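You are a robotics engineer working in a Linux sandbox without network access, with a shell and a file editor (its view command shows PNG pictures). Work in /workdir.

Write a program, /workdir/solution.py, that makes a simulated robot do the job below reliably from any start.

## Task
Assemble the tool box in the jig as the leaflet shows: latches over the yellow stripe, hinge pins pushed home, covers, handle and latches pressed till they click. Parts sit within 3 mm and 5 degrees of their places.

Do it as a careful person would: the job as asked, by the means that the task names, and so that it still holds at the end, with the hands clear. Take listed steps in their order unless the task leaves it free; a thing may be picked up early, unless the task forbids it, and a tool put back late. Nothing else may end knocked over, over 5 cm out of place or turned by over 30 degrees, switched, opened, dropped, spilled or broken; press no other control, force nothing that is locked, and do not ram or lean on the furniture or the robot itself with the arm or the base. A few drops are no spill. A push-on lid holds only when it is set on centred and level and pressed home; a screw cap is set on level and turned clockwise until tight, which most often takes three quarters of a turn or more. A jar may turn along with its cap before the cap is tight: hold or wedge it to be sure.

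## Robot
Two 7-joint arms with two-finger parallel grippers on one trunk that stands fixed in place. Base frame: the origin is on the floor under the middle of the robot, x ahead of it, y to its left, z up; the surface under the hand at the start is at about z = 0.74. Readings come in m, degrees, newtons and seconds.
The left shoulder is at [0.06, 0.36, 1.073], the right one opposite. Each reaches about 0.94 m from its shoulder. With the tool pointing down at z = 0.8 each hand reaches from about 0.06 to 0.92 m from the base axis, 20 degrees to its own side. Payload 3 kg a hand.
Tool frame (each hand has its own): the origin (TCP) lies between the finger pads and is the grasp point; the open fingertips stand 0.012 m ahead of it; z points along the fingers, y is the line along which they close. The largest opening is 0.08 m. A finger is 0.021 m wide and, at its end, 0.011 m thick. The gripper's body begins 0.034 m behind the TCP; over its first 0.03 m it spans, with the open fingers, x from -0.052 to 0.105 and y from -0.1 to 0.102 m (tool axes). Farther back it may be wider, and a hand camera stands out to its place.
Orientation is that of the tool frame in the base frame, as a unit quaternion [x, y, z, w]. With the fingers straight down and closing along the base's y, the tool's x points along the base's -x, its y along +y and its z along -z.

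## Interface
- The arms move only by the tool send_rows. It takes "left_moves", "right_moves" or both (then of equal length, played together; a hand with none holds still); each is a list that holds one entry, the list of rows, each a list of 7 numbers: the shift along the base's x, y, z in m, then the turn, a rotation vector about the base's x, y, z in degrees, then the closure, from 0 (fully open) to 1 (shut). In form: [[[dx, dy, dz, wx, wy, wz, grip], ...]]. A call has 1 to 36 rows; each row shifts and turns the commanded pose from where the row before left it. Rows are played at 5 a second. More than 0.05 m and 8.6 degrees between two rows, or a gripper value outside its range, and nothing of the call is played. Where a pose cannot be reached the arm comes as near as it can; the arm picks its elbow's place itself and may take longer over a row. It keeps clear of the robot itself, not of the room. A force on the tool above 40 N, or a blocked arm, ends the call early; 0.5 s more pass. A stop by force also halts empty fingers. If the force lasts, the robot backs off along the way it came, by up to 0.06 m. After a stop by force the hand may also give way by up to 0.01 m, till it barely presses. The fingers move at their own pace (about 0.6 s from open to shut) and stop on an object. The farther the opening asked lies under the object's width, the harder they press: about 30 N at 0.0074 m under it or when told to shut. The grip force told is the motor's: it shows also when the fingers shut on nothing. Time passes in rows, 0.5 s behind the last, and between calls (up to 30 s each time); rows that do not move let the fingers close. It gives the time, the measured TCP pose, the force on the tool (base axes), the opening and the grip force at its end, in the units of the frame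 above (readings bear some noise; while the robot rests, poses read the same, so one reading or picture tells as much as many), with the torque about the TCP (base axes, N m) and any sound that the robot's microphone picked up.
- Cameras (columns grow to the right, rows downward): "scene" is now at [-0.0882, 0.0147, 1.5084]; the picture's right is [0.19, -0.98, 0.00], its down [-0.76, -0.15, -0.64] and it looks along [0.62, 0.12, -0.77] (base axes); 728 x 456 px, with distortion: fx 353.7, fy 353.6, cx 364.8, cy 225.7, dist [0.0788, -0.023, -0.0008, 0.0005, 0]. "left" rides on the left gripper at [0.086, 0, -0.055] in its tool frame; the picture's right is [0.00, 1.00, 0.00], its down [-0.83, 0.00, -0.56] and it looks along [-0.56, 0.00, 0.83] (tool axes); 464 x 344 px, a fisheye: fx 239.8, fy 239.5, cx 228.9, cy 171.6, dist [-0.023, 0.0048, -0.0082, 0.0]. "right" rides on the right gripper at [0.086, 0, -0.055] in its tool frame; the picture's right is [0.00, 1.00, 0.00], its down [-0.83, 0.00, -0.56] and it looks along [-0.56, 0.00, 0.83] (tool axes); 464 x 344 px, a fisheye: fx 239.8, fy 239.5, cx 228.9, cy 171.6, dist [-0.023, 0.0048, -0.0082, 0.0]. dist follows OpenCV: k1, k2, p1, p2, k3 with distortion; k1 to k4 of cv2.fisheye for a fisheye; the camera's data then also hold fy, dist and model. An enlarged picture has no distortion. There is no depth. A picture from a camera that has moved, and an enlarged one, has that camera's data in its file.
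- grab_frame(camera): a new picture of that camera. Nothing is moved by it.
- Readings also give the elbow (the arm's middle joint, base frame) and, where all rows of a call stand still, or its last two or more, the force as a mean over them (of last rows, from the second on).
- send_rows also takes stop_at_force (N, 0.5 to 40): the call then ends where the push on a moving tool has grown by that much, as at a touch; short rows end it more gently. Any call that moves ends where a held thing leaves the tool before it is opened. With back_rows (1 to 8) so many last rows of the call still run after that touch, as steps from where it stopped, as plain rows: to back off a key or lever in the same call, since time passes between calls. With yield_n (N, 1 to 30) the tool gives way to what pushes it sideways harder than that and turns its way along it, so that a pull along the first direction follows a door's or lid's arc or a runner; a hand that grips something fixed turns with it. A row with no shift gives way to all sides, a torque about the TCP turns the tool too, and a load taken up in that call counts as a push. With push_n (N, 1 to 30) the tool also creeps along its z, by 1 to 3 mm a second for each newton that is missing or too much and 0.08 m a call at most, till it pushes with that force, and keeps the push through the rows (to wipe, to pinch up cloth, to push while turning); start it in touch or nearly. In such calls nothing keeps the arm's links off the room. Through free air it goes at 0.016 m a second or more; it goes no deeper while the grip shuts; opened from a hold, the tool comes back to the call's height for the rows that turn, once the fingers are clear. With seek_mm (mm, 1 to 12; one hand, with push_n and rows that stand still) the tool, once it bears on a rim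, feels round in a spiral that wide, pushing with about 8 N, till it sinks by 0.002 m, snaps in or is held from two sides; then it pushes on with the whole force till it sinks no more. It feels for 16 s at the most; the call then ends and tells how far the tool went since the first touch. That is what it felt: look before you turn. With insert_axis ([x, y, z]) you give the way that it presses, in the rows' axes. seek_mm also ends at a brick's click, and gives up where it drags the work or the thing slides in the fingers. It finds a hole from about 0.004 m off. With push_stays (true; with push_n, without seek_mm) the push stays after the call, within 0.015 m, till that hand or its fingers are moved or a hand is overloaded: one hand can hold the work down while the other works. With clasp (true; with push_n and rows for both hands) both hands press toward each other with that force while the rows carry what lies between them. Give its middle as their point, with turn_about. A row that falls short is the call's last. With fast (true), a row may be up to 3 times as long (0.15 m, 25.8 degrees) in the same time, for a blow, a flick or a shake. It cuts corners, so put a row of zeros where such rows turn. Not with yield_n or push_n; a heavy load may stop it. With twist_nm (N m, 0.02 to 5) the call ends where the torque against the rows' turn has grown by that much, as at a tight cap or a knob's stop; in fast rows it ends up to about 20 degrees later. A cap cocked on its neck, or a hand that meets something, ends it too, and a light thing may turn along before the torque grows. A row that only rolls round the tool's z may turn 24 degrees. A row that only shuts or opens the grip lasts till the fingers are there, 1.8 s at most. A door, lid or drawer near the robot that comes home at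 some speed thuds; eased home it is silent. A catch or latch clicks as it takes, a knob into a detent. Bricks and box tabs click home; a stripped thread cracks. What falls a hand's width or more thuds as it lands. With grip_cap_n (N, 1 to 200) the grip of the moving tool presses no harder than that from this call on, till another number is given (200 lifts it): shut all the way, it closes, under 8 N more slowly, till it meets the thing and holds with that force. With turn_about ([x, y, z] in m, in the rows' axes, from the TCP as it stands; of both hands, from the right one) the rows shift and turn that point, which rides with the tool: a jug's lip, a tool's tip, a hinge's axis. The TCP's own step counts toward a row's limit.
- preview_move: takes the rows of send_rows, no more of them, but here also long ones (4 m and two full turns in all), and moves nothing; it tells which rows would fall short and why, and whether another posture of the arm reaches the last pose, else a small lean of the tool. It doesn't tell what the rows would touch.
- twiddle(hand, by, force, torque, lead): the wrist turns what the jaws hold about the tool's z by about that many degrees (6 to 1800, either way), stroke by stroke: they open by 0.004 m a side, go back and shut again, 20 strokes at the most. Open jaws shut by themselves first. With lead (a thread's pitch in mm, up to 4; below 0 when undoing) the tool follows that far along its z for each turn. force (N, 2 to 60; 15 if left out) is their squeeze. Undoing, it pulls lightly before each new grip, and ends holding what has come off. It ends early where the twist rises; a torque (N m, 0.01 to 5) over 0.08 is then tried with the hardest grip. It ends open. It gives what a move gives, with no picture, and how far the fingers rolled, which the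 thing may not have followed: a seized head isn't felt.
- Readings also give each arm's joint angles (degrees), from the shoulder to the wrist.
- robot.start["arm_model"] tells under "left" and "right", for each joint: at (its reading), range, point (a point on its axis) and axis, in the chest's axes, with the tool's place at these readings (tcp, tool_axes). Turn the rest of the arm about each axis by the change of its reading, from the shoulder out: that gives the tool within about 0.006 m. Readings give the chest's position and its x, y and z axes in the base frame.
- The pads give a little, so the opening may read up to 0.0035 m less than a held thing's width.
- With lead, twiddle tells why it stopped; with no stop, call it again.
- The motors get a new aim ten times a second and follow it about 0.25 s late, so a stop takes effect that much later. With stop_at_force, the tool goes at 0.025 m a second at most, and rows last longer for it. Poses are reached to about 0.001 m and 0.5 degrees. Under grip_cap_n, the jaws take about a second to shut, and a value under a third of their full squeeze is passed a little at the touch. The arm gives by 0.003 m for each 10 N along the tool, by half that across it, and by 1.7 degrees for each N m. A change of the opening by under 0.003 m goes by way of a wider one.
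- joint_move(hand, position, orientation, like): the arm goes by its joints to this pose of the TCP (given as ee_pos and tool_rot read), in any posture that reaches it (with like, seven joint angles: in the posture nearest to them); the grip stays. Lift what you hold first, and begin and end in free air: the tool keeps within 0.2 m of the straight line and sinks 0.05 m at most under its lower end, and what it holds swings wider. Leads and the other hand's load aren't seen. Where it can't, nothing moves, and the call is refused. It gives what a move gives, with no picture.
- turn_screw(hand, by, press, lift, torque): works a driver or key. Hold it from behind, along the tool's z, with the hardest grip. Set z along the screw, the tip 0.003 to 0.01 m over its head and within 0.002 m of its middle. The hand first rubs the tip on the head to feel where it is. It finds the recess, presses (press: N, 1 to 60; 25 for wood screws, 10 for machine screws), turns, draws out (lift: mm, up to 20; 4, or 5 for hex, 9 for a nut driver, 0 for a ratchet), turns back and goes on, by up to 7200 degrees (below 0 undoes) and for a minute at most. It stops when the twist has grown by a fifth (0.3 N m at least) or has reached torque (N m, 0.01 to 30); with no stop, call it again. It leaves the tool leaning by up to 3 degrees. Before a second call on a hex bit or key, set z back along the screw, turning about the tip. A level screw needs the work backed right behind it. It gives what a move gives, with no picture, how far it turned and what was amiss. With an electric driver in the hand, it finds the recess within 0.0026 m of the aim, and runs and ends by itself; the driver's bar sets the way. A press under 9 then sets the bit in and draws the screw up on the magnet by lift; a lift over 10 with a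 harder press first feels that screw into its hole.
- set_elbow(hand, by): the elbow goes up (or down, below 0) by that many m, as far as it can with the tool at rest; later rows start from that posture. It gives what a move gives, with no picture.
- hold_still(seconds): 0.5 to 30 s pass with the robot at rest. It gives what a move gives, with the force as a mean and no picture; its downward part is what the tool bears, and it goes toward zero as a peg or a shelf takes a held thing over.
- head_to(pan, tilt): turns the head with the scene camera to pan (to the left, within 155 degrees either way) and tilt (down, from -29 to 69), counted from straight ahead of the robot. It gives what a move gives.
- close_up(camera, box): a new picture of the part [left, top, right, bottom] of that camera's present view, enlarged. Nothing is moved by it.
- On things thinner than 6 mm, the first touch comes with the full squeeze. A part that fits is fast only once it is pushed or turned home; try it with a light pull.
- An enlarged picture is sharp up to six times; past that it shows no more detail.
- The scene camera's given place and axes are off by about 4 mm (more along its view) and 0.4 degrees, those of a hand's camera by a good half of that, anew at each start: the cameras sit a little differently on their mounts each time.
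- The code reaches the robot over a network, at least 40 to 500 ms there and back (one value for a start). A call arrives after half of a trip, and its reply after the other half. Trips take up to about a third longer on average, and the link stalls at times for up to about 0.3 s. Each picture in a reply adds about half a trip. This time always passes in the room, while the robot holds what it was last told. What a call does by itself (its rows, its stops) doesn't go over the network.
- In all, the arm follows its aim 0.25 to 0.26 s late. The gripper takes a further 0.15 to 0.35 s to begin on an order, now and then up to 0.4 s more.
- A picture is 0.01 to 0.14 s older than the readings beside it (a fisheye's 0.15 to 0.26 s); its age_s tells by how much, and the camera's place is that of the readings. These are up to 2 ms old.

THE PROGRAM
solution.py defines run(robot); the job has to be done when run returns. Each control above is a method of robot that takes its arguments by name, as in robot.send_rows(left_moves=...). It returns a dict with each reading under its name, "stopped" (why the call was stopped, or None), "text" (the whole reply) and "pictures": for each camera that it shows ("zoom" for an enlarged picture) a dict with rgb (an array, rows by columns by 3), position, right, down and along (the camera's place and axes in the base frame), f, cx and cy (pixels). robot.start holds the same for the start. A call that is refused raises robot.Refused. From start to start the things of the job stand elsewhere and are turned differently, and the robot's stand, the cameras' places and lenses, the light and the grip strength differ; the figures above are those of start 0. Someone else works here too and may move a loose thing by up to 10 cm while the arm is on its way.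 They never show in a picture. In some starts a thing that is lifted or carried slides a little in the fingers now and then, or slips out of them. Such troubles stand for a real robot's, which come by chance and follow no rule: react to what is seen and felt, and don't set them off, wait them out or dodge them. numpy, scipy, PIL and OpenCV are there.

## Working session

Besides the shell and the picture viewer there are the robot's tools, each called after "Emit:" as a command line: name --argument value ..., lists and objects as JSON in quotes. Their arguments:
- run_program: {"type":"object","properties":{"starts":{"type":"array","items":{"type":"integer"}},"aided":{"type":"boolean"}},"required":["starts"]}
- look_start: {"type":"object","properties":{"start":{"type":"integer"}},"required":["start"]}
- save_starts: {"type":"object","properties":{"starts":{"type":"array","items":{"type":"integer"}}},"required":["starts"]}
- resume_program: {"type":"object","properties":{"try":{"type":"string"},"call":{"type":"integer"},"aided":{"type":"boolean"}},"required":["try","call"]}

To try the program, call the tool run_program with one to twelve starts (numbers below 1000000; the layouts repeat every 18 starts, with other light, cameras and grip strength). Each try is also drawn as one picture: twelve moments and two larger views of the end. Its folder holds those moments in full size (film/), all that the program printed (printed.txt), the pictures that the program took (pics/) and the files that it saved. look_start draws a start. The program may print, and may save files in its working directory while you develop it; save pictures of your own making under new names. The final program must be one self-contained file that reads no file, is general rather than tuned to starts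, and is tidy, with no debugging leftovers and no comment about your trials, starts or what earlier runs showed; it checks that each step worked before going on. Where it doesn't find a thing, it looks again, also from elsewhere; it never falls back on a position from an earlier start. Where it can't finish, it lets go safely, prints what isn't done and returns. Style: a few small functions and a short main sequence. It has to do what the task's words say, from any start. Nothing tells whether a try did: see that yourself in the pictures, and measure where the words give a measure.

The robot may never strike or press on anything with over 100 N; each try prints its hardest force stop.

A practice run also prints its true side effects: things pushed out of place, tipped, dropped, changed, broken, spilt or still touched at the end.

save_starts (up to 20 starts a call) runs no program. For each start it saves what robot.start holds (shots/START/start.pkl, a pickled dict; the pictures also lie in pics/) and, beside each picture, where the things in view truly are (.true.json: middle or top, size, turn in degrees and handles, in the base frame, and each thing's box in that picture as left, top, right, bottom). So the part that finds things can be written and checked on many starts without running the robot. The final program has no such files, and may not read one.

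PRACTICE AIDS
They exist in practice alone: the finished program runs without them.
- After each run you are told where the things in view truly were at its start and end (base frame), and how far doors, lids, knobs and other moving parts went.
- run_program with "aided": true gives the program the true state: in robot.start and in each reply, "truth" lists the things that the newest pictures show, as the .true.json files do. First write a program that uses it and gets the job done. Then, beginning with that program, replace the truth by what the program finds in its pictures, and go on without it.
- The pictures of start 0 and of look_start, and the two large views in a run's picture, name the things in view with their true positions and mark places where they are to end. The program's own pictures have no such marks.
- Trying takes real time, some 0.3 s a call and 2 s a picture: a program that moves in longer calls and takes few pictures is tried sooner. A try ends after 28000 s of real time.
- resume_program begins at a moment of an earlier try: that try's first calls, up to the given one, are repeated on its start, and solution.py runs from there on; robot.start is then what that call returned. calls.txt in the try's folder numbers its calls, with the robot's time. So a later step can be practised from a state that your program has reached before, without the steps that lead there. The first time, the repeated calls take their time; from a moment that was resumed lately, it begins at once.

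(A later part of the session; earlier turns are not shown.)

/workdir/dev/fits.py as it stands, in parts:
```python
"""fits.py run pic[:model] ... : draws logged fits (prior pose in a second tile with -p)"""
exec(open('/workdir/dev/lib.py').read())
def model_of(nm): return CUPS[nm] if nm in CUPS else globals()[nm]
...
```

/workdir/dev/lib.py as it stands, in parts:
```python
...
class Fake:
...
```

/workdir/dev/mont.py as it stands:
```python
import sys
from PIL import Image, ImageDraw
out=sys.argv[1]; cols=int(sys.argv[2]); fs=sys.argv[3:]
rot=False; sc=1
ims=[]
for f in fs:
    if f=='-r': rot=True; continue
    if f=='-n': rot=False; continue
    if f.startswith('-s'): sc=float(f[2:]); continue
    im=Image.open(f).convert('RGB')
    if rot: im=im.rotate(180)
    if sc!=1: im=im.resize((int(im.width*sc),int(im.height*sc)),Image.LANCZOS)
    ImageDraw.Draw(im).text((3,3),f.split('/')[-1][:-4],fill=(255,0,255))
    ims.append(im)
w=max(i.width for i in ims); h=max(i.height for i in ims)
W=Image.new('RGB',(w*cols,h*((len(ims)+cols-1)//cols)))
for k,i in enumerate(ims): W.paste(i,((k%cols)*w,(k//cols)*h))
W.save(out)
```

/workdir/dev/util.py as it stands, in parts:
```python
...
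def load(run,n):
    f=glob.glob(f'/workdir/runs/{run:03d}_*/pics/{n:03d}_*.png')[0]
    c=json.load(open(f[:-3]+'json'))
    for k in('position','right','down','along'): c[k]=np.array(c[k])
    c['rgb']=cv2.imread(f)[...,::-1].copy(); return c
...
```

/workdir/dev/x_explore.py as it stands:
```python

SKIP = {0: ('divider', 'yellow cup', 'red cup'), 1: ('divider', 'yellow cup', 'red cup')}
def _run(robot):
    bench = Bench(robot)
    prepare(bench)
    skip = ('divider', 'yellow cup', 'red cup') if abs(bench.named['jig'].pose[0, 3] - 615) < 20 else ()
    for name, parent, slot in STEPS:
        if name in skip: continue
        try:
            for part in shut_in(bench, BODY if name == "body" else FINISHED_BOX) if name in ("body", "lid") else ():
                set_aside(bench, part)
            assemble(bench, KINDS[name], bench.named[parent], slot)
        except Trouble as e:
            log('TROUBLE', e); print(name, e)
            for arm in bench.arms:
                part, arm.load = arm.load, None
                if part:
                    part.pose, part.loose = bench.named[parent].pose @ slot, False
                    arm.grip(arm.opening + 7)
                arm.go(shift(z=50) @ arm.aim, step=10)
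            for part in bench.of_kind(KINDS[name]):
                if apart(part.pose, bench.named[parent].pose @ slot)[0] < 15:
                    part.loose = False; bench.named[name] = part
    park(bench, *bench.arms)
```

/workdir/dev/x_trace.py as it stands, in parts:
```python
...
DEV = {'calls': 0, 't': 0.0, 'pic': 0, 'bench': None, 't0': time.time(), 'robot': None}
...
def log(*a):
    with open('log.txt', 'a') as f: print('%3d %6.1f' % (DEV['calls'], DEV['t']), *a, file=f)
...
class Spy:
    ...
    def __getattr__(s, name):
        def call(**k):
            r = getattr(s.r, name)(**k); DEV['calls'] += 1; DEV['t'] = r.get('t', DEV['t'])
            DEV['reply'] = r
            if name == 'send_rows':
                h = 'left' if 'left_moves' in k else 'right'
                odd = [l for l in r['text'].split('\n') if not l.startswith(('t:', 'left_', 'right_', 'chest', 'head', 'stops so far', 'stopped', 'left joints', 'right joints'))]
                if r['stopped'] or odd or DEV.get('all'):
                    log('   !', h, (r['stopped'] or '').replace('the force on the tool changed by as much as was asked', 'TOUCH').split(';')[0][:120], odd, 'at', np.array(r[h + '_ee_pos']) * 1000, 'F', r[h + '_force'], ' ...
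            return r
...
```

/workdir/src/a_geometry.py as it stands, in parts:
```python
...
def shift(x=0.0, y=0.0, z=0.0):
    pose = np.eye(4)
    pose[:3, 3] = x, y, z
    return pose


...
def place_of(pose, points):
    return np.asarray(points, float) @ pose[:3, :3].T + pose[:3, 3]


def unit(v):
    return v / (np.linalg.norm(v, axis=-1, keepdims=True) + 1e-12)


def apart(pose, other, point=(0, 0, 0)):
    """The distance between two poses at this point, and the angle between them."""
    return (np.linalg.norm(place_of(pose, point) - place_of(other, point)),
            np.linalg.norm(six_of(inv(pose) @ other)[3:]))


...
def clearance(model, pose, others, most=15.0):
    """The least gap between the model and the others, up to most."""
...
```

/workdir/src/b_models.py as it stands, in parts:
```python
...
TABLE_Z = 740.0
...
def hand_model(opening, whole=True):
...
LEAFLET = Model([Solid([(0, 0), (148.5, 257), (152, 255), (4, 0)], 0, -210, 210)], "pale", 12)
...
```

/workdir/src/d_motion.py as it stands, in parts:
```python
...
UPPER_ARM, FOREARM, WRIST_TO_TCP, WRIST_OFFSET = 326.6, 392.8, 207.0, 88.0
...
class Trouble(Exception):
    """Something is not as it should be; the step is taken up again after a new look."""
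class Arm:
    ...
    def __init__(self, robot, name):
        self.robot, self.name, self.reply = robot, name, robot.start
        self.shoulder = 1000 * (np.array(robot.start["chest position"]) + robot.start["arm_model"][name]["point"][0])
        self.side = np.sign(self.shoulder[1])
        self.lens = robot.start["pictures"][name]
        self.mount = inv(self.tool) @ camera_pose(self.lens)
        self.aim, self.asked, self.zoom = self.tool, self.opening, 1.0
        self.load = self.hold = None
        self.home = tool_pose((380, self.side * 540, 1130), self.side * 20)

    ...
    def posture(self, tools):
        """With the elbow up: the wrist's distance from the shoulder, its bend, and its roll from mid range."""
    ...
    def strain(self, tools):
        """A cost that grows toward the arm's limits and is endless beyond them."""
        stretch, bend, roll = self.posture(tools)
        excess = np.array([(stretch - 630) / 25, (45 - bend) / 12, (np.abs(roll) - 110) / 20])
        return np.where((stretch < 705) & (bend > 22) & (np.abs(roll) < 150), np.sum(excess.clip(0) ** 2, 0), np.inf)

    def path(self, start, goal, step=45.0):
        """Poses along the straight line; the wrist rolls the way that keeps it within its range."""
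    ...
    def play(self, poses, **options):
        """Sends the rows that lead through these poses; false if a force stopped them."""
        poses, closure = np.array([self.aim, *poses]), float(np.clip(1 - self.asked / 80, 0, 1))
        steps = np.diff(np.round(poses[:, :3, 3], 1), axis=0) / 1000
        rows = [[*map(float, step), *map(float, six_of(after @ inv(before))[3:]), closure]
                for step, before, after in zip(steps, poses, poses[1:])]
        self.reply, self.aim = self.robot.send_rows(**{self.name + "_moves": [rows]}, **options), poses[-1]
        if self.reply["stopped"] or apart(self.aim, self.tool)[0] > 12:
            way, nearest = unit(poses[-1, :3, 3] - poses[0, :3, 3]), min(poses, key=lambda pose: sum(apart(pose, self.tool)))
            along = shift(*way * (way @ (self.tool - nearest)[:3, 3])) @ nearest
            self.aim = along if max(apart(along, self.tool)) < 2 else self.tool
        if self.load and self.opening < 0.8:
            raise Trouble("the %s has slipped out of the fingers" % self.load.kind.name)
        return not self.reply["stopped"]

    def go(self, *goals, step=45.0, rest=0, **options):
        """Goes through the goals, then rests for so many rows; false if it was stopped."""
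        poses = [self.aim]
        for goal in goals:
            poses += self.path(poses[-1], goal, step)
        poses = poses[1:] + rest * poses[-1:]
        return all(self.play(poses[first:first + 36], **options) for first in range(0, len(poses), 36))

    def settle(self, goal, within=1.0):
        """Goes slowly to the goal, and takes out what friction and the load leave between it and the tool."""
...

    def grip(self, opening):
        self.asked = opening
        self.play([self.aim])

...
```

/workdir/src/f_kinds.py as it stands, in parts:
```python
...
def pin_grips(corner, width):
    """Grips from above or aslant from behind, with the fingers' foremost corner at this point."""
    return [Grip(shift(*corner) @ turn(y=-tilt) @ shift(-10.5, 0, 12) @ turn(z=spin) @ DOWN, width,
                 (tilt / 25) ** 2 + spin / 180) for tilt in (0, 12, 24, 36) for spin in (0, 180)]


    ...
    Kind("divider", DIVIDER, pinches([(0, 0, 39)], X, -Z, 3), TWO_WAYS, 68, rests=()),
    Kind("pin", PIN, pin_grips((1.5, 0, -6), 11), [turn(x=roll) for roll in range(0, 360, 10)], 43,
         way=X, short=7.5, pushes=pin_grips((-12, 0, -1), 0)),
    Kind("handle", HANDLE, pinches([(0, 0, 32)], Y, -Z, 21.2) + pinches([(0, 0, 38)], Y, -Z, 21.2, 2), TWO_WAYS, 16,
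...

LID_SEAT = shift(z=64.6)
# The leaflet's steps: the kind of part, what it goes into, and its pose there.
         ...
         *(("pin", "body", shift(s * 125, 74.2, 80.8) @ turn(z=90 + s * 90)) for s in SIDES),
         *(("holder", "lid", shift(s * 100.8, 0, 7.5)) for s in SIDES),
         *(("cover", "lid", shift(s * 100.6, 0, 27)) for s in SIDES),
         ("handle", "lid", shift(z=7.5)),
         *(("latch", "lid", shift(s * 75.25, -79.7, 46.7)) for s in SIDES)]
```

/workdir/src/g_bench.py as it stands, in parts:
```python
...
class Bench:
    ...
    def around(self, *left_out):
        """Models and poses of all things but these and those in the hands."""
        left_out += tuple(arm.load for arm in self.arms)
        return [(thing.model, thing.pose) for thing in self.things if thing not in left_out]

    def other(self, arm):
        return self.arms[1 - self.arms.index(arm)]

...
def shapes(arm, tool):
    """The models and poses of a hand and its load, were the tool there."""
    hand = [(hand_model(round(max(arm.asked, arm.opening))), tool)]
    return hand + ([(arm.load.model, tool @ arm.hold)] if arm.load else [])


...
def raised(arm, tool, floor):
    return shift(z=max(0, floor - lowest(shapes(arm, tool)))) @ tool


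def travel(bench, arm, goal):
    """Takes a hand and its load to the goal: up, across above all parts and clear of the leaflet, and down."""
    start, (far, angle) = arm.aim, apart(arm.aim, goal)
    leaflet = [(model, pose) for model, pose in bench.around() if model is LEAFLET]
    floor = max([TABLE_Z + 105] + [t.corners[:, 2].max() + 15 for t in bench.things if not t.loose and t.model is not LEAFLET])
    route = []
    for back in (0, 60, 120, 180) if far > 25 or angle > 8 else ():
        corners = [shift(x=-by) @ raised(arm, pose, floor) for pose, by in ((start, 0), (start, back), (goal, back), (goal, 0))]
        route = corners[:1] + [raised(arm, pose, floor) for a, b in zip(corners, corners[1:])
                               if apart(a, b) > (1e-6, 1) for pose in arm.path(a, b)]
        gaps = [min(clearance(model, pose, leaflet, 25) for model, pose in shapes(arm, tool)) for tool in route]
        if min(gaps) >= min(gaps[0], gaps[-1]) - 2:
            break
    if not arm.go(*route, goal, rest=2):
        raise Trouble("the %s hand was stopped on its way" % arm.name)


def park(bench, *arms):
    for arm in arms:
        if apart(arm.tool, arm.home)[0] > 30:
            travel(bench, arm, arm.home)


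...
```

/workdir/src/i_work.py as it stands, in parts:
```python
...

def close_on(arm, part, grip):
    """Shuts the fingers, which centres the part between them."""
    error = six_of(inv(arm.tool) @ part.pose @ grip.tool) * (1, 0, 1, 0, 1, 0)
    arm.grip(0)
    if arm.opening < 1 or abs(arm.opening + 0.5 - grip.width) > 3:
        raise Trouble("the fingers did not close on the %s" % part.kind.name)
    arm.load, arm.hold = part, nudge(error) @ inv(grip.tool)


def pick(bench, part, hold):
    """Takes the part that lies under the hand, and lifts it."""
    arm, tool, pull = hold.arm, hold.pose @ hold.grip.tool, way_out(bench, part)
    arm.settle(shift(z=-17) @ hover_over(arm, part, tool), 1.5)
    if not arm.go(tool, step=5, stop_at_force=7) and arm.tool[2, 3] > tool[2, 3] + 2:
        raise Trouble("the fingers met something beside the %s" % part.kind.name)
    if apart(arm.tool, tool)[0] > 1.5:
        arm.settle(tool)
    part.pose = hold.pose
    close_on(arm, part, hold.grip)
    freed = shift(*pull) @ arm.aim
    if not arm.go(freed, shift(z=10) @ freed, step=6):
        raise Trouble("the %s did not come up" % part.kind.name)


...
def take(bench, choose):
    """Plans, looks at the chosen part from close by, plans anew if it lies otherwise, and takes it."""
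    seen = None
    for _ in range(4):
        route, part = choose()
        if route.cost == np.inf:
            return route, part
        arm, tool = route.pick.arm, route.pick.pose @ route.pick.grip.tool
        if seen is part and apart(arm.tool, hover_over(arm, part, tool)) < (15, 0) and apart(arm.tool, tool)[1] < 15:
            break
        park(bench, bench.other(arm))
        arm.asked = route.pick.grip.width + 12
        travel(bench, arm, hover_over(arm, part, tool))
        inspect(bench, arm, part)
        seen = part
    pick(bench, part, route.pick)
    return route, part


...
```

```bash
cd /workdir && sed 's/  */ /g; s/\. / /g; s/\.\]/]/g; s/\[ /[/g' runs/017_start5/log.txt | cut -c1-200; python - <<'EOF'
import pickle
o=pickle.load(open('/workdir/runs/017_start5/reach.pkl','rb'))
for t in sorted(set(x[2] for x in o),key=len)[::22]: print(t[:500].replace('\n',' | '))
EOF
```

```text
left [579 437 870] [-128 -0 0] [437 33 -91] [-17 15 8 132 -4 33 -134] 
left [628 -118 920] [180 0 0] [656 61 -95] [22 47 26 74 -21 63 -130] 
left [458 222 870] [-100 -17 17] [386 47 -64] [-10 7 23 143 25 46 -107] 
left [603 -128 920] [-90 -0 -0] [644 59 -3] [30 42 16 80 -13 59 -41] 
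home [-13.4, -35.7, -13.4, 142.9, -7.9, 72.3, -1.7]
left [591 550 870] [27 -12 0] [495 44 38] [-9 22 -13 120 22 46 -12] 
left [599 122 920] [-90 -0 12] [547 60 -25] [11 24 13 108 -0 60 -66] 
left [514 367 870] [-170 -0 0] [366 28 -126] [-15 6 13 146 -3 28 -169] 
left [566 -72 920] [0 0 -12] [549 38 96] [40 26 2 108 -14 38 52] 
left [569 402 870] [-162 24 1] [439 41 -85] [-3 15 3 132 -39 41 -130] 
home [-25.3, -34.5, -3.5, 142.9, -2.2, 71.5, -7.4]
left [664 19 920] [180 0 12] [648 71 -109] [14 43 19 78 -7 72 -148] 
left [359 342 870] [-153 -0 0] [212 23 -104] [-13 -17 22 174 16 23 -160] 
left [663 8 920] [-90 -0 12] [653 72 -19] [10 45 27 77 -14 72 -54] 
left [555 198 870] [61 -10 6] [447 38 106] [10 16 6 130 17 38 63] 
left [596 140 920] [180 0 0] [495 43 -113] [-12 20 36 120 -17 44 -146] 
home [-55.5, -37.5, 21.6, 142.7, 13.6, 73.2, -21.9]
left [572 246 870] [79 0 -0] [436 33 136] [-110 -27 124 130 37 40 66] 
left [562 -54 920] [180 0 0] [566 49 -96] [-107 -33 142 103 25 52 -156] 
left [359 126 870] [-147 -0 0] [291 24 -64] [-87 8 122 160 -15 25 -98] 
left [612 -34 920] [180 0 0] [593 52 -100] [-112 -39 141 94 29 57 -161] 
left [421 260 870] [-169 6 10] [331 40 -104] [-97 3 112 153 -8 40 -146] 
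home [-144.5, 57.5, 132.2, 139.8, -38.6, 87.4, 27.0]
left [598 -21 920] [-90 -0 -0] [574 50 -10] [-14 49 61 98 -48 63 -27] 
left [590 543 870] [89 0 -0] [472 35 115] [-52 23 32 124 -20 38 83] 
left [588 24 920] [-90 -0 -12] [506 32 -2] [-22 38 60 114 -56 48 -21] 
joint_move [98 38 -60 114 0 48 -21] [64 24 -32 118 10 32 -62] 3.5 [0.6, 0.8, 0.3, 0.2, 0.1, 0.0] None
 then [65 23 -32 118 9 33 -61] [0.5, 0.4, -0.4, -0.3, 0.1, 0.0]
joint_move [32 23 0 118 0 33 -61] [39 19 -6 118 -9 33 -49] 1.6000000000000227 [0.5, 0.8, -1.0, -0.3, 0.3, -0.1] None
 then [39 18 -6 118 -9 34 -50] [0.4, 0.6, -0.1, -0.3, 0.3, -0.1]
right [384 -540 870] [-33 -0 -0] [283 24 -49] [-11 -5 -19 162 -4 23 6] 
right [671 -83 920] [0 0 -0] [585 51 -69] [20 31 5 98 -3 51 27] 
right [419 -491 870] [85 0 -0] [294 24 60] [-13 -3 -7 159 -1 24 -104] 
right [599 104 920] [90 0 -0] [626 56 4] [27 39 17 86 -13 57 -42] 
home [-16.2, -35.4, -11.2, 143.2, -6.4, 71.7, -3.4]
right [576 -441 870] [15 0 -0] [435 32 -21] [-3 15 -6 133 3 32 -26] 
right [612 76 920] [180 0 -12] [585 41 87] [18 35 25 97 -31 45 -121] 
right [412 -328 870] [76 -12 3] [286 31 4] [-1 -6 9 161 -20 31 -51] 
right [647 147 920] [90 0 -12] [658 51 -3] [29 47 18 75 -27 53 -34] 
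right [402 -493 870] [-45 21 12] [357 51 -51] [-23 2 -3 148 17 51 6] 
home [-24.1, -34.6, -4.4, 143.1, -2.8, 71.4, -6.7]
right [669 -20 920] [90 0 -12] [575 38 8] [15 32 17 100 -23 41 -45] 
right [432 -105 870] [96 8 9] [379 34 37] [-5 8 36 144 12 33 -76] 
right [679 -62 920] [180 0 -12] [563 37 102] [-0 33 30 102 -32 41 -132] 
right [560 -346 870] [42 0 -0] [412 31 -5] [-8 12 9 137 -3 31 -38] 
right [665 52 920] [90 0 -12] [611 43 3] [21 38 18 89 -25 46 -39] 
home [-22.6, -34.8, -5.8, 143.2, -2.9, 71.5, -6.3]
right [529 -265 870] [-72 12 1] [394 31 -106] [-10 10 19 141 18 30 66] 
right [562 -118 920] [0 0 12] [514 57 -66] [-3 21 29 116 -6 57 29] 
right [418 -211 870] [-48 -9 22] [392 56 -115] [-0 7 22 142 -3 56 73] 
right [596 -103 920] [0 0 12] [551 60 -66] [-2 27 29 107 -8 60 30] 
right [594 -566 870] [-74 -0 -0] [484 36 -98] [-25 21 4 123 -2 36 55] 
home [-26.3, -35.2, -2.9, 143.4, -1.7, 71.7, -8.0]
right [617 -62 920] [90 0 12] [587 64 21] [8 32 22 98 -6 64 -58] 
right [425 -201 870] [-42 -0 -0] [310 25 -110] [15 -1 9 157 1 25 65] 
right [693 -111 920] [0 0 12] [638 70 -64] [12 40 11 82 -3 70 23] 
joint_move [83 40 -60 82 0 70 23] [46 45 -35 81 29 75 6] 2.1999999999999886 [-2.2, -0.5, 4.1, -0.1, 0.2, 0.1] None
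 then [46 45 -35 80 28 76 6] [-2.4, 0.3, 4.0, -0.1, 0.2, 0.1]
joint_move [11 45 0 80 0 76 6] [22 39 -3 81 6 72 17] 1.8999999999999773 [-2.6, 0.1, 3.9, -0.2, 0.4, -0.1] None
 then [22 38 -3 80 6 73 17] [-3.0, 0.2, 3.9, -0.2, 0.4, -0.1]
every row is in reach
```

```bash
cd /workdir && python - <<'EOF'
exec(open('dev/lib.py').read())
b=Bench(Fake(0)); A={a.name:a for a in b.arms}; ok=[]
for r in ('3','5'):
    for name,g,t in pickle.load(open(f'/workdir/runs/017_start{r}/reach.pkl','rb')):
        a=A[name]; p=np.array(a.posture(g)); piv=place_of(g,(0,0,-207))*(1,a.side,1)
        if t.startswith('every row'): ok.append(np.r_[p,piv,np.hypot(*piv[:2])])
        else: print(name[0],g[:3,3].round()*(1,a.side,1),p.round(),piv.round(),t[:170].replace('\n',' '))
ok=np.array(ok); print(len(ok))
for k in (0,1,6): print(ok[np.argsort(ok[:,k])[:7]].round().tolist())
EOF
python dev/mont.py pics/m.png 2 $(ls runs/017_start3/pics/*scene.png | tail -2) $(ls runs/017_start5/pics/*scene.png | tail -2)
```

```text
l [369. 305. 755.] [232.  68.  63.] [203. 348. 871.] left hand would fall short: row 23, 24, 25, 26, 27, 28 (row 23: joint 5 at its end (1 is at the shoulder); short by 0.009 m and 6.0 degrees; no clear posture reaches the 
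l [341. 207. 900.] [215.  50. -34.] [ 179.  149. 1016.] left hand would fall short: row 32 (row 32: the arm would meet the robot's body; short by 0.007 m and 7.0 degrees; another posture of the arm reaches the last pose)
l [359. 522. 755.] [442.  18. -69.] [359. 522. 962.] left hand would fall short: row 36 (row 36: joint 7 at its end (1 is at the shoulder); short by 0.01 m and 7.0 degrees; another posture of the arm reaches the last pose)
r [381. 279. 755.] [434.  17. -74.] [381. 279. 962.] right hand would fall short: row 24, 25, 26, 27, 28 (row 24: joint 7 at its end (1 is at the shoulder); short by 0.009 m and 7.0 degrees; another posture of the arm reach
r [337. 585. 900.] [235.  30.  98.] [ 203.  478. 1016.] right hand would fall short: row 12, 13, 14 (row 12: the arm would meet the robot's body; short by 0.024 m and 6.0 degrees; no clear posture reaches the last pose from he
r [351. 507. 950.] [201.  26.  25.] [ 234.  539. 1117.] right hand would fall short: row 8 (row 8: joint 4 at its end (1 is at the shoulder); short by 0.011 m and 1.0 degrees; another posture of the arm reaches the last pose)
l [353. 329. 950.] [163.  29.  -7.] [ 255.  257. 1117.] left hand would fall short: row 16, 17, 18 (row 16: the arm would meet the robot's body; short by 0.009 m and 5.0 degrees; another posture of the arm reaches the last pos
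l [337. 247. 950.] [192.  56.  39.] [ 192.  157. 1066.] left hand would fall short: row 16, 17, 18 (row 16: joint 4 at its end (1 is at the shoulder); short by 0.004 m and 3.0 degrees; another posture of the arm reaches the la
r [322. 307. 950.] [ 109.   20. -135.] [ 205.  273. 1117.] right hand would fall short: row 6, 7 (row 6: joint 4 at its end (1 is at the shoulder); short by 0.035 m and 7.0 degrees; another posture of the arm reaches the last pos
r [352. 317. 900.] [187.  25.  57.] [ 223.  401. 1039.] right hand would fall short: row 8 (row 8: the arm would meet the robot's body; short by 0.017 m and 4.0 degrees; no clear posture reaches the last pose from here; it doe
430
[[189.0, 24.0, 137.0, 215.0, 493.0, 1089.0, 538.0], [200.0, 26.0, -14.0, 241.0, 165.0, 1139.0, 292.0], [201.0, 31.0, -142.0, 295.0, 505.0, 1152.0, 585.0], [205.0, 12.0, -113.0, 319.0, 359.0, 1139.0, 480.0], [205.0, 39.0, 27.0, 326.0, 254.0, 1102.0, 413.0], [211.0, 16.0, -50.0, 317.0, 444.0, 1139.0, 546.0], [213.0, 44.0, 1.0, 322.0, 283.0, 1117.0, 429.0]]
[[372.0, 1.0, 75.0, 327.0, 422.0, 957.0, 534.0], [300.0, 2.0, 59.0, 425.0, 331.0, 962.0, 539.0], [303.0, 2.0, -80.0, 415.0, 464.0, 962.0, 622.0], [347.0, 3.0, -13.0, 299.0, 288.0, 957.0, 415.0], [313.0, 4.0, -136.0, 333.0, 94.0, 962.0, 346.0], [510.0, 4.0, -90.0, 451.0, 202.0, 944.0, 494.0], [317.0, 4.0, -61.0, 392.0, 555.0, 962.0, 679.0]]
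[[320.0, 42.0, -45.0, 146.0, 43.0, 1016.0, 152.0], [387.0, 50.0, 115.0, 200.0, -14.0, 894.0, 201.0], [444.0, 55.0, -111.0, 174.0, -119.0, 1016.0, 210.0], [464.0, 34.0, -89.0, 193.0, -90.0, 1016.0, 213.0], [492.0, 36.0, 109.0, 174.0, -146.0, 1066.0, 227.0], [310.0, 49.0, 23.0, 224.0, 44.0, 1039.0, 228.0], [472.0, 37.0, 144.0, 195.0, -121.0, 1066.0, 230.0]]
```

View /workdir/pics/m.png

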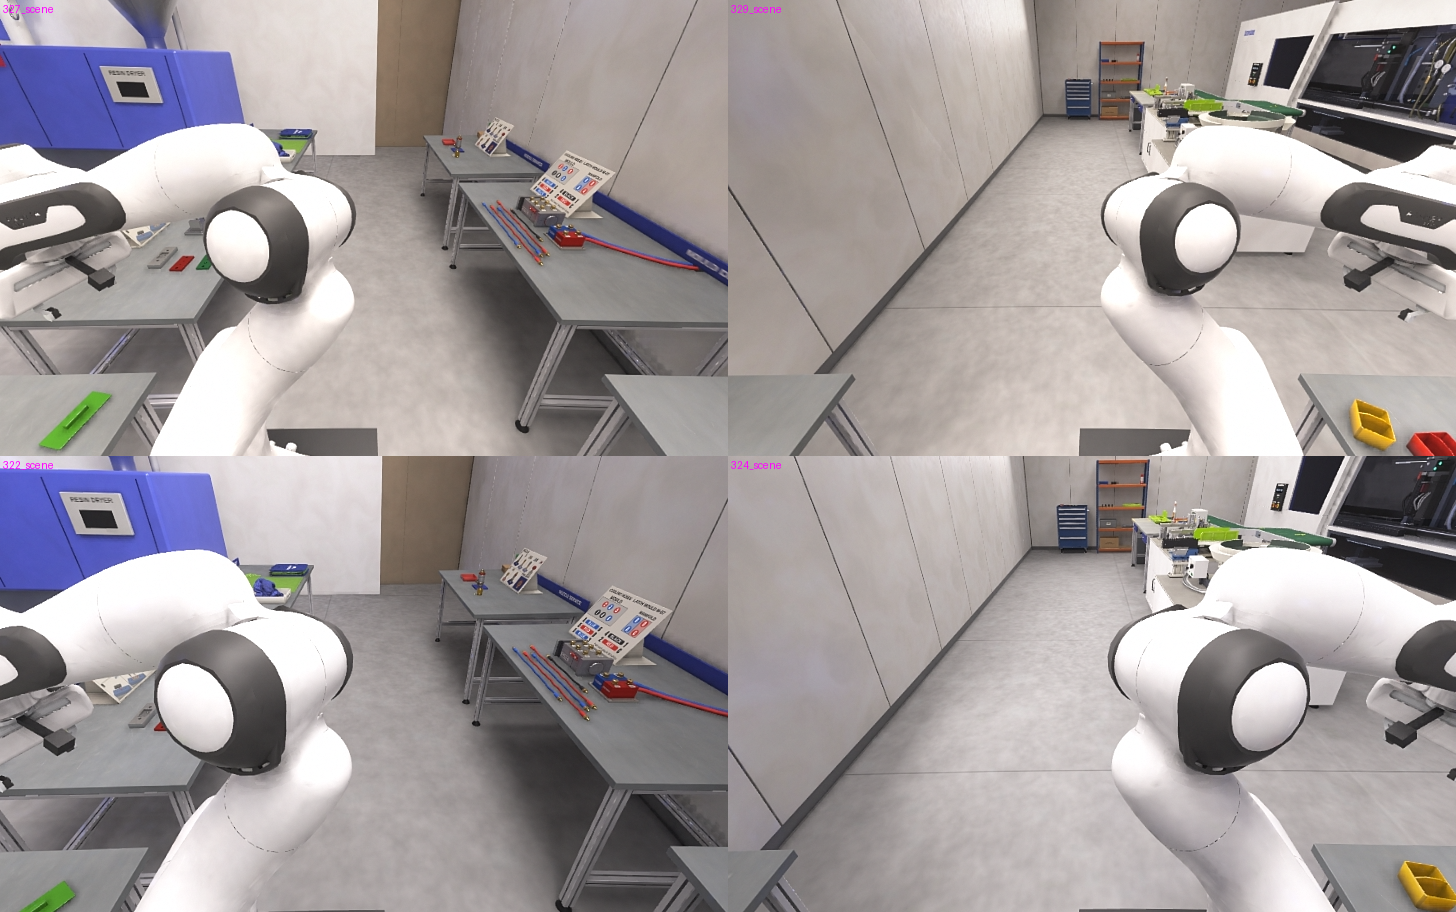

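```bash
cd /workdir && python - <<'EOF'
def sub(p,*pairs):
    p='/workdir/'+p; s=open(p).read()
    for a,b in pairs:
        assert a in s,(p,a); s=s.replace(a,b)
    open(p,'w').write(s)
sub('src/d_motion.py',
("""        excess = np.array([(stretch - 630) / 25, (45 - bend) / 12, (np.abs(roll) - 110) / 20])
        return np.where((stretch < 705) & (bend > 22) & (np.abs(roll) < 150), np.sum(excess.clip(0) ** 2, 0), np.inf)
""","""        from_trunk = np.linalg.norm((tools[..., 3] - WRIST_TO_TCP * tools[..., 2])[..., :2], axis=-1)
        excess = np.array([(stretch - 630) / 25, (350 - stretch) / 30, (45 - bend) / 12, (np.abs(roll) - 110) / 20,
                           (340 - from_trunk) / 30])
        within = (np.abs(stretch - 485) < 220) & (bend > 22) & (np.abs(roll) < 150)
        return np.where(within, np.sum(excess.clip(0) ** 2, 0), np.inf)
"""),
("""        if self.reply["stopped"] or apart(self.aim, self.tool)[0] > 12:
""","""        self.clicks += "heard: snap" in self.reply["text"]
        short = self.reply["stopped"] or max(apart(self.aim, self.tool)) > 12 or "out of reach" in self.reply["text"]
        if short:
"""),
("""        return not self.reply["stopped"]
""","""        return not short
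"""),
("false if a force stopped them.","false if they were stopped or fell short."),
("        self.load = self.hold = None\n","        self.load, self.hold, self.clicks = None, None, 0\n"),
("""    def grip(self, opening):
""",'''    def unwind(self):
        """Brings the elbow back over the arm; the two upright joints of the shoulder wind up against each other."""
        first, second, third, elbow, _, wrist, roll = self.reply[self.name + "_joint angles"]
        like = [first + third - 10, abs(second), 10, elbow, 0, wrist, roll]
        self.reply = self.robot.joint_move(hand=self.name, position=list(self.aim[:3, 3] / 1000), like=like,
                                           orientation=list(Rotation.from_matrix(self.aim[:3, :3]).as_quat()))

    def grip(self, opening):
'''))
s=open('src/g_bench.py').read(); a=s.index('def travel('); b=s.index('def park(')
s=s[:a]+'''def way_to(bench, arm, goal):
    """Poses that lead up and across to above the goal: over all parts, clear of the leaflet and of the shoulder."""
    def cleared(tool):
        outward = place_of(tool, -WRIST_TO_TCP * Z) - arm.shoulder
        return shift(*unit(outward * (1, 1, 0)) * max(0, 370 - np.linalg.norm(outward))) @ raised(arm, tool, floor)
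    leaflet = [(model, pose) for model, pose in bench.around() if model is LEAFLET]
    floor = max([TABLE_Z + 105] + [t.corners[:, 2].max() + 15 for t in bench.things if not t.loose and t.model is not LEAFLET])
    start, end = raised(arm, arm.aim, floor), raised(arm, goal, floor)
    for back in (0, 60, 120, 180):
        corners = [start, shift(x=-back) @ start, shift(x=-back) @ end, end]
        route = [start, *(cleared(pose) for a, b in zip(corners, corners[1:]) for pose in arm.path(a, b)[1::2]), end]
        gaps = [min(clearance(model, pose, leaflet, 25) for model, pose in shapes(arm, tool)) for tool in route]
        if min(gaps) >= min(gaps[0], gaps[-1]) - 2:
            break
    return route


def travel(bench, arm, goal):
    """Takes a hand and its load to the goal."""
    for wound in (50, 0):
        route, (far, angle) = way_to(bench, arm, goal), apart(arm.aim, goal)
        if abs(arm.reply[arm.name + "_joint angles"][2]) > wound:
            arm.go(route[0])
            arm.unwind()
        elif far < 25 and angle < 8:
            route = []
        if arm.go(*route, goal, rest=2):
            return
        if arm.reply["stopped"]:
            break
    raise Trouble("the %s hand did not get where it was going" % arm.name)


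'''+s[b:]
open('src/g_bench.py','w').write(s)
sub('src/f_kinds.py',("pin_grips((1.5, 0, -6), 11)","pin_grips((-1.5, 0, -6), 11)"),("short=7.5","short=6"),
 ("shift(s * 100.8, 0, 7.5)","shift(s * 100.8, 0, 9.3)"),("shift(z=7.5)","shift(z=10.3)"),("LID_SEAT = shift(z=64.6)","LID_SEAT = shift(z=64.3)"))
sub('src/i_work.py',("        arm.asked = route.pick.grip.width + 12\n","        arm.asked = opening_for(route.pick, bench.around(part))\n"),
("def close_on(",'''def opening_for(hold, others):
    """The opening that leaves the fingers most room, toward the part and toward its neighbours."""
    def room(spare):
        return min(spare / 2, clearance(hand_model(round(hold.grip.width + spare)), hold.pose @ hold.grip.tool, others) + 1)
    return hold.grip.width + max((12, 9, 6), key=room)


def close_on('''),
("    arm.settle(shift(z=-17) @ hover_over","    arm.asked = opening_for(hold, bench.around(part))\n    arm.settle(shift(z=-17) @ hover_over"))
sub('dev/x_trace.py',("            DEV['reply'] = r\n","""            DEV['reply'] = r
            if name in ('send_rows', 'joint_move'):
                h = k.get('hand') or ('left' if 'left_moves' in k else 'right')
                with open('all.txt', 'a') as f: print(DEV['calls'], DEV['t'], h[0], len(k.get(h + '_moves', [[]])[0]), k.get('stop_at_force', ''), np.array(r[h + '_ee_pos']) * 1000, r[h + '_force'], round(r[h + '_width'] * 1000, 1), np.int32(r[h + '_joint angles']), 'STOP' * bool(r['stopped']), file=f)
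                if name == 'joint_move': log('   unwind', h, np.int32(r[h + '_joint angles']))
"""))
sub('dev/x_explore.py',("if abs(bench.named['jig'].pose[0, 3] - 615) < 20 else ()","+ ('holder', 'cover', 'handle') if abs(bench.named['jig'].pose[0, 3] - 615) < 20 else ()"))
EOF
python dev/build.py dev/x_trace.py dev/x_explore.py && python -c "import solution"
```

```text
(no output)
```

Emit:
run_program --starts '[4,7,0,3]'

```text
start 4: the program ran to its end; ended at 237 s after 111 calls; force stops 0; side effects: tb cup1 is still touched; picture: runs/018_start4/film.png
truly, at the start (base frame, m): tool box body middle [0.656, 0.296, 0.784], turned 87.0 degrees; small box lid middle [0.66, -0.399, 0.756], turned -102.0 degrees; divider middle [0.438, 0.137, 0.772], turned -90.0 degrees; divider middle [0.438, 0.093, 0.772], turned -90.0 degrees; parts cup middle [0.391, 0.477, 0.769], turned -88.0 degrees; parts cup middle [0.388, 0.213, 0.769], turned -92.0 degrees; parts cup middle [0.521, 0.364, 0.769], turned -82.0 degrees; parts cup middle [0.51, 0.222, 0.769], turned -74.0 degrees; hinge pin middle [0.425, 0.032, 0.765], turned -90.0 degrees; bit holder middle [0.357, -0.261, 0.747], turned -160.0 degrees; hinge pin middle [0.425, -0.012, 0.765], turned -90.0 degrees; bit holder middle [0.368, -0.022, 0.747], turned 158.0 degrees; compartment cover middle [0.454, -0.358, 0.75], turned -93.0 degrees; clip latch middle [0.437, -0.106, 0.75], turned -9.0 degrees; compartment cover middle [0.503, -0.517, 0.75], turned 174.0 degrees; clip latch middle [0.331, -0.153, 0.747], turned -150.0 degrees
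truly, at the end (base frame, m): tool box body middle [0.62, -0.051, 0.796], turned -90.0 degrees; small box lid middle [0.618, -0.051, 0.832], turned -90.0 degrees; divider middle [0.438, 0.137, 0.772], turned -90.0 degrees; divider middle [0.438, 0.093, 0.772], turned -90.0 degrees; parts cup middle [0.391, 0.477, 0.769], turned -88.0 degrees; parts cup middle [0.387, 0.212, 0.891], turned -92.0 degrees; parts cup middle [0.521, 0.364, 0.769], turned -82.0 degrees; parts cup middle [0.51, 0.222, 0.769], turned -74.0 degrees; hinge pin middle [0.425, 0.032, 0.765], turned -90.0 degrees; bit holder middle [0.357, -0.261, 0.747], turned -160.0 degrees; hinge pin middle [0.69, 0.06, 0.832], turned -180.0 degrees; bit holder middle [0.368, -0.022, 0.747], turned 158.0 degrees; compartment cover middle [0.454, -0.358, 0.75], turned -93.0 degrees; clip latch middle [0.437, -0.106, 0.75], turned -9.0 degrees; compartment cover middle [0.503, -0.517, 0.75], turned 174.0 degrees; clip latch middle [0.331, -0.153, 0.747], turned -150.0 degrees
EXC 110 Refused('it found no way there; nothing moved')

start 7: the program ran to its end; ended at 129 s after 38 calls; force stops 0; side effects: none; picture: runs/018_start7/film.png
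truly, at the start (base frame, m): tool box body middle [0.668, 0.456, 0.784], turned -79.0 degrees; small box lid middle [0.69, -0.343, 0.756], turned 169.0 degrees; divider middle [0.438, 0.237, 0.772], turned -90.0 degrees; divider middle [0.438, 0.193, 0.772], turned -90.0 degrees; parts cup middle [0.444, 0.452, 0.769], turned 171.0 degrees; parts cup middle [0.405, 0.323, 0.769], turned -109.0 degrees; parts cup middle [0.442, 0.589, 0.769], turned 38.0 degrees; parts cup middle [0.506, 0.31, 0.769], turned -98.0 degrees; hinge pin middle [0.425, 0.132, 0.765], turned -90.0 degrees; bit holder middle [0.531, -0.16, 0.747], turned -80.0 degrees; hinge pin middle [0.425, 0.088, 0.765], turned -90.0 degrees; bit holder middle [0.417, -0.192, 0.747], turned 84.0 degrees; compartment cover middle [0.439, -0.286, 0.75], turned -86.0 degrees; clip latch middle [0.683, -0.181, 0.747], turned -30.0 degrees; compartment cover middle [0.421, -0.426, 0.75], turned 142.0 degrees; clip latch middle [0.373, -0.011, 0.75], turned 165.0 degrees
truly, at the end (base frame, m): tool box body middle [0.729, 0.514, 0.784], turned -80.0 degrees; small box lid middle [0.69, -0.343, 0.756], turned 169.0 degrees; divider middle [0.438, 0.237, 0.772], turned -90.0 degrees; divider middle [0.438, 0.193, 0.772], turned -90.0 degrees; parts cup middle [0.444, 0.452, 0.769], turned 171.0 degrees; parts cup middle [0.405, 0.323, 0.769], turned -109.0 degrees; parts cup middle [0.442, 0.589, 0.769], turned 38.0 degrees; parts cup middle [0.506, 0.31, 0.769], turned -98.0 degrees; hinge pin middle [0.425, 0.132, 0.765], turned -90.0 degrees; bit holder middle [0.531, -0.16, 0.747], turned -80.0 degrees; hinge pin middle [0.425, 0.088, 0.765], turned -90.0 degrees; bit holder middle [0.417, -0.192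, 0.747], turned 84.0 degrees; compartment cover middle [0.439, -0.286, 0.75], turned -86.0 degrees; clip latch middle [0.683, -0.181, 0.747], turned -30.0 degrees; compartment cover middle [0.421, -0.426, 0.75], turned 142.0 degrees; clip latch middle [0.373, -0.011, 0.75], turned 165.0 degrees
body the body is not where it was
lid the handle has slipped out of the fingers
EXC 38 KeyError('body')

start 0: the program ran to its end; ended at 374 s after 144 calls; force stops 0; side effects: none; picture: runs/018_start0/film.png
truly, at the start (base frame, m): tool box body middle [0.753, 0.48, 0.784], turned -99.0 degrees; small box lid middle [0.655, -0.254, 0.756], turned -103.0 degrees; divider middle [0.438, 0.287, 0.772], turned -90.0 degrees; divider middle [0.438, 0.243, 0.772], turned -90.0 degrees; parts cup middle [0.39, 0.564, 0.769], turned -149.0 degrees; parts cup middle [0.397, 0.419, 0.769], turned 24.0 degrees; parts cup middle [0.529, 0.526, 0.769], turned -91.0 degrees; parts cup middle [0.584, 0.392, 0.769], turned -51.0 degrees; hinge pin middle [0.425, 0.182, 0.765], turned -90.0 degrees; bit holder middle [0.454, -0.324, 0.747], turned -85.0 degrees; hinge pin middle [0.425, 0.138, 0.765], turned -90.0 degrees; bit holder middle [0.467, -0.165, 0.747], turned -86.0 degrees; compartment cover middle [0.431, -0.232, 0.75], turned -92.0 degrees; clip latch middle [0.369, -0.023, 0.75], turned -176.0 degrees; compartment cover middle [0.46, -0.396, 0.75], turned 94.0 degrees; clip latch middle [0.405, -0.021, 0.777], turned -90.0 degrees
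truly, at the end (base frame, m): tool box body middle [0.62, 0.101, 0.796], turned -90.0 degrees; small box lid middle [0.618, 0.101, 0.832], turned -90.0 degrees; divider middle [0.438, 0.287, 0.772], turned -90.0 degrees; divider middle [0.438, 0.243, 0.772], turned -90.0 degrees; parts cup middle [0.39, 0.564, 0.769], turned -149.0 degrees; parts cup middle [0.397, 0.419, 0.769], turned 24.0 degrees; parts cup middle [0.529, 0.526, 0.769], turned -91.0 degrees; parts cup middle [0.584, 0.392, 0.769], turned -51.0 degrees; hinge pin middle [0.425, 0.182, 0.766], turned -90.0 degrees; bit holder middle [0.454, -0.324, 0.747], turned -85.0 degrees; hinge pin middle [0.425, 0.138, 0.765], turned -90.0 degrees; bit holder middle [0.467, -0.165, 0.747], turned -86.0 degrees; compartment cover middle [0.431, -0.232, 0.75], turned -92.0 degrees; clip latch middle [0.508, -0.086, 0.747], turned -50.0 degrees; compartment cover middle [0.46, -0.396, 0.75], turned 94.0 degrees; clip latch middle [0.542, 0.176, 0.832], turned -90.0 degrees
pin the fingers met something beside the pin
pin the fingers met something beside the pin
latch the right hand did not get where it was going
EXC 144 Trouble('the right hand did not get where it was going')

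start 3: the program ran to its end; ended at 1045 s after 409 calls; force stops 1, the hardest at 40 N; side effects: none; picture: runs/018_start3/film.png
truly, at the start (base frame, m): tool box body middle [0.747, 0.329, 0.784], turned -88.0 degrees; small box lid middle [0.927, -0.348, 0.756], turned 137.0 degrees; divider middle [0.538, 0.187, 0.772], turned -90.0 degrees; divider middle [0.538, 0.143, 0.772], turned -90.0 degrees; parts cup middle [0.493, 0.503, 0.769], turned -119.0 degrees; parts cup middle [0.498, 0.264, 0.769], turned 16.0 degrees; parts cup middle [0.594, 0.446, 0.769], turned 2.0 degrees; parts cup middle [0.612, 0.3, 0.769], turned -99.0 degrees; hinge pin middle [0.525, 0.082, 0.765], turned -90.0 degrees; bit holder middle [0.598, 0.057, 0.747], turned -2.0 degrees; hinge pin middle [0.525, 0.038, 0.765], turned -90.0 degrees; bit holder middle [0.623, -0.217, 0.747], turned 28.0 degrees; compartment cover middle [0.582, -0.345, 0.75], turned -89.0 degrees; clip latch middle [0.578, -0.05, 0.747], turned -123.0 degrees; compartment cover middle [0.542, -0.526, 0.75], turned -11.0 degrees; clip latch middle [0.573, -0.133, 0.747], turned 90.0 degrees
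truly, at the end (base frame, m): tool box body middle [0.719, 0.0, 0.796], turned -90.0 degrees; small box lid middle [0.718, 0.0, 0.832], turned -90.0 degrees; divider middle [0.716, -0.043, 0.784], turned -90.0 degrees; divider middle [0.716, 0.044, 0.784], turned 90.0 degrees; parts cup middle [0.686, 0.087, 0.785], turned -90.0 degrees; parts cup middle [0.747, 0.087, 0.785], turned -90.0 degrees; parts cup middle [0.685, -0.088, 0.785], turned 90.0 degrees; parts cup middle [0.747, -0.087, 0.785], turned 90.0 degrees; hinge pin middle [0.79, -0.111, 0.832], turned 0.0 degrees; bit holder middle [0.715, 0.101, 0.833], turned 90.0 degrees; hinge pin middle [0.789, 0.112, 0.832], turned -179.0 degrees; bit holder middle [0.716, -0.1, 0.833], turned -90.0 degrees; compartment cover middle [0.716, 0.101, 0.854], turned 90.0 degrees; clip latch middle [0.543, -0.084, 0.75], turned -79.0 degrees; compartment cover middle [0.716, -0.1, 0.854], turned -90.0 degrees; clip latch middle [0.549, -0.223, 0.747], turned 90.0 degrees
lid the lid does not go in
latch the left hand did not get where it was going
latch the fingers did not close on the latch
```

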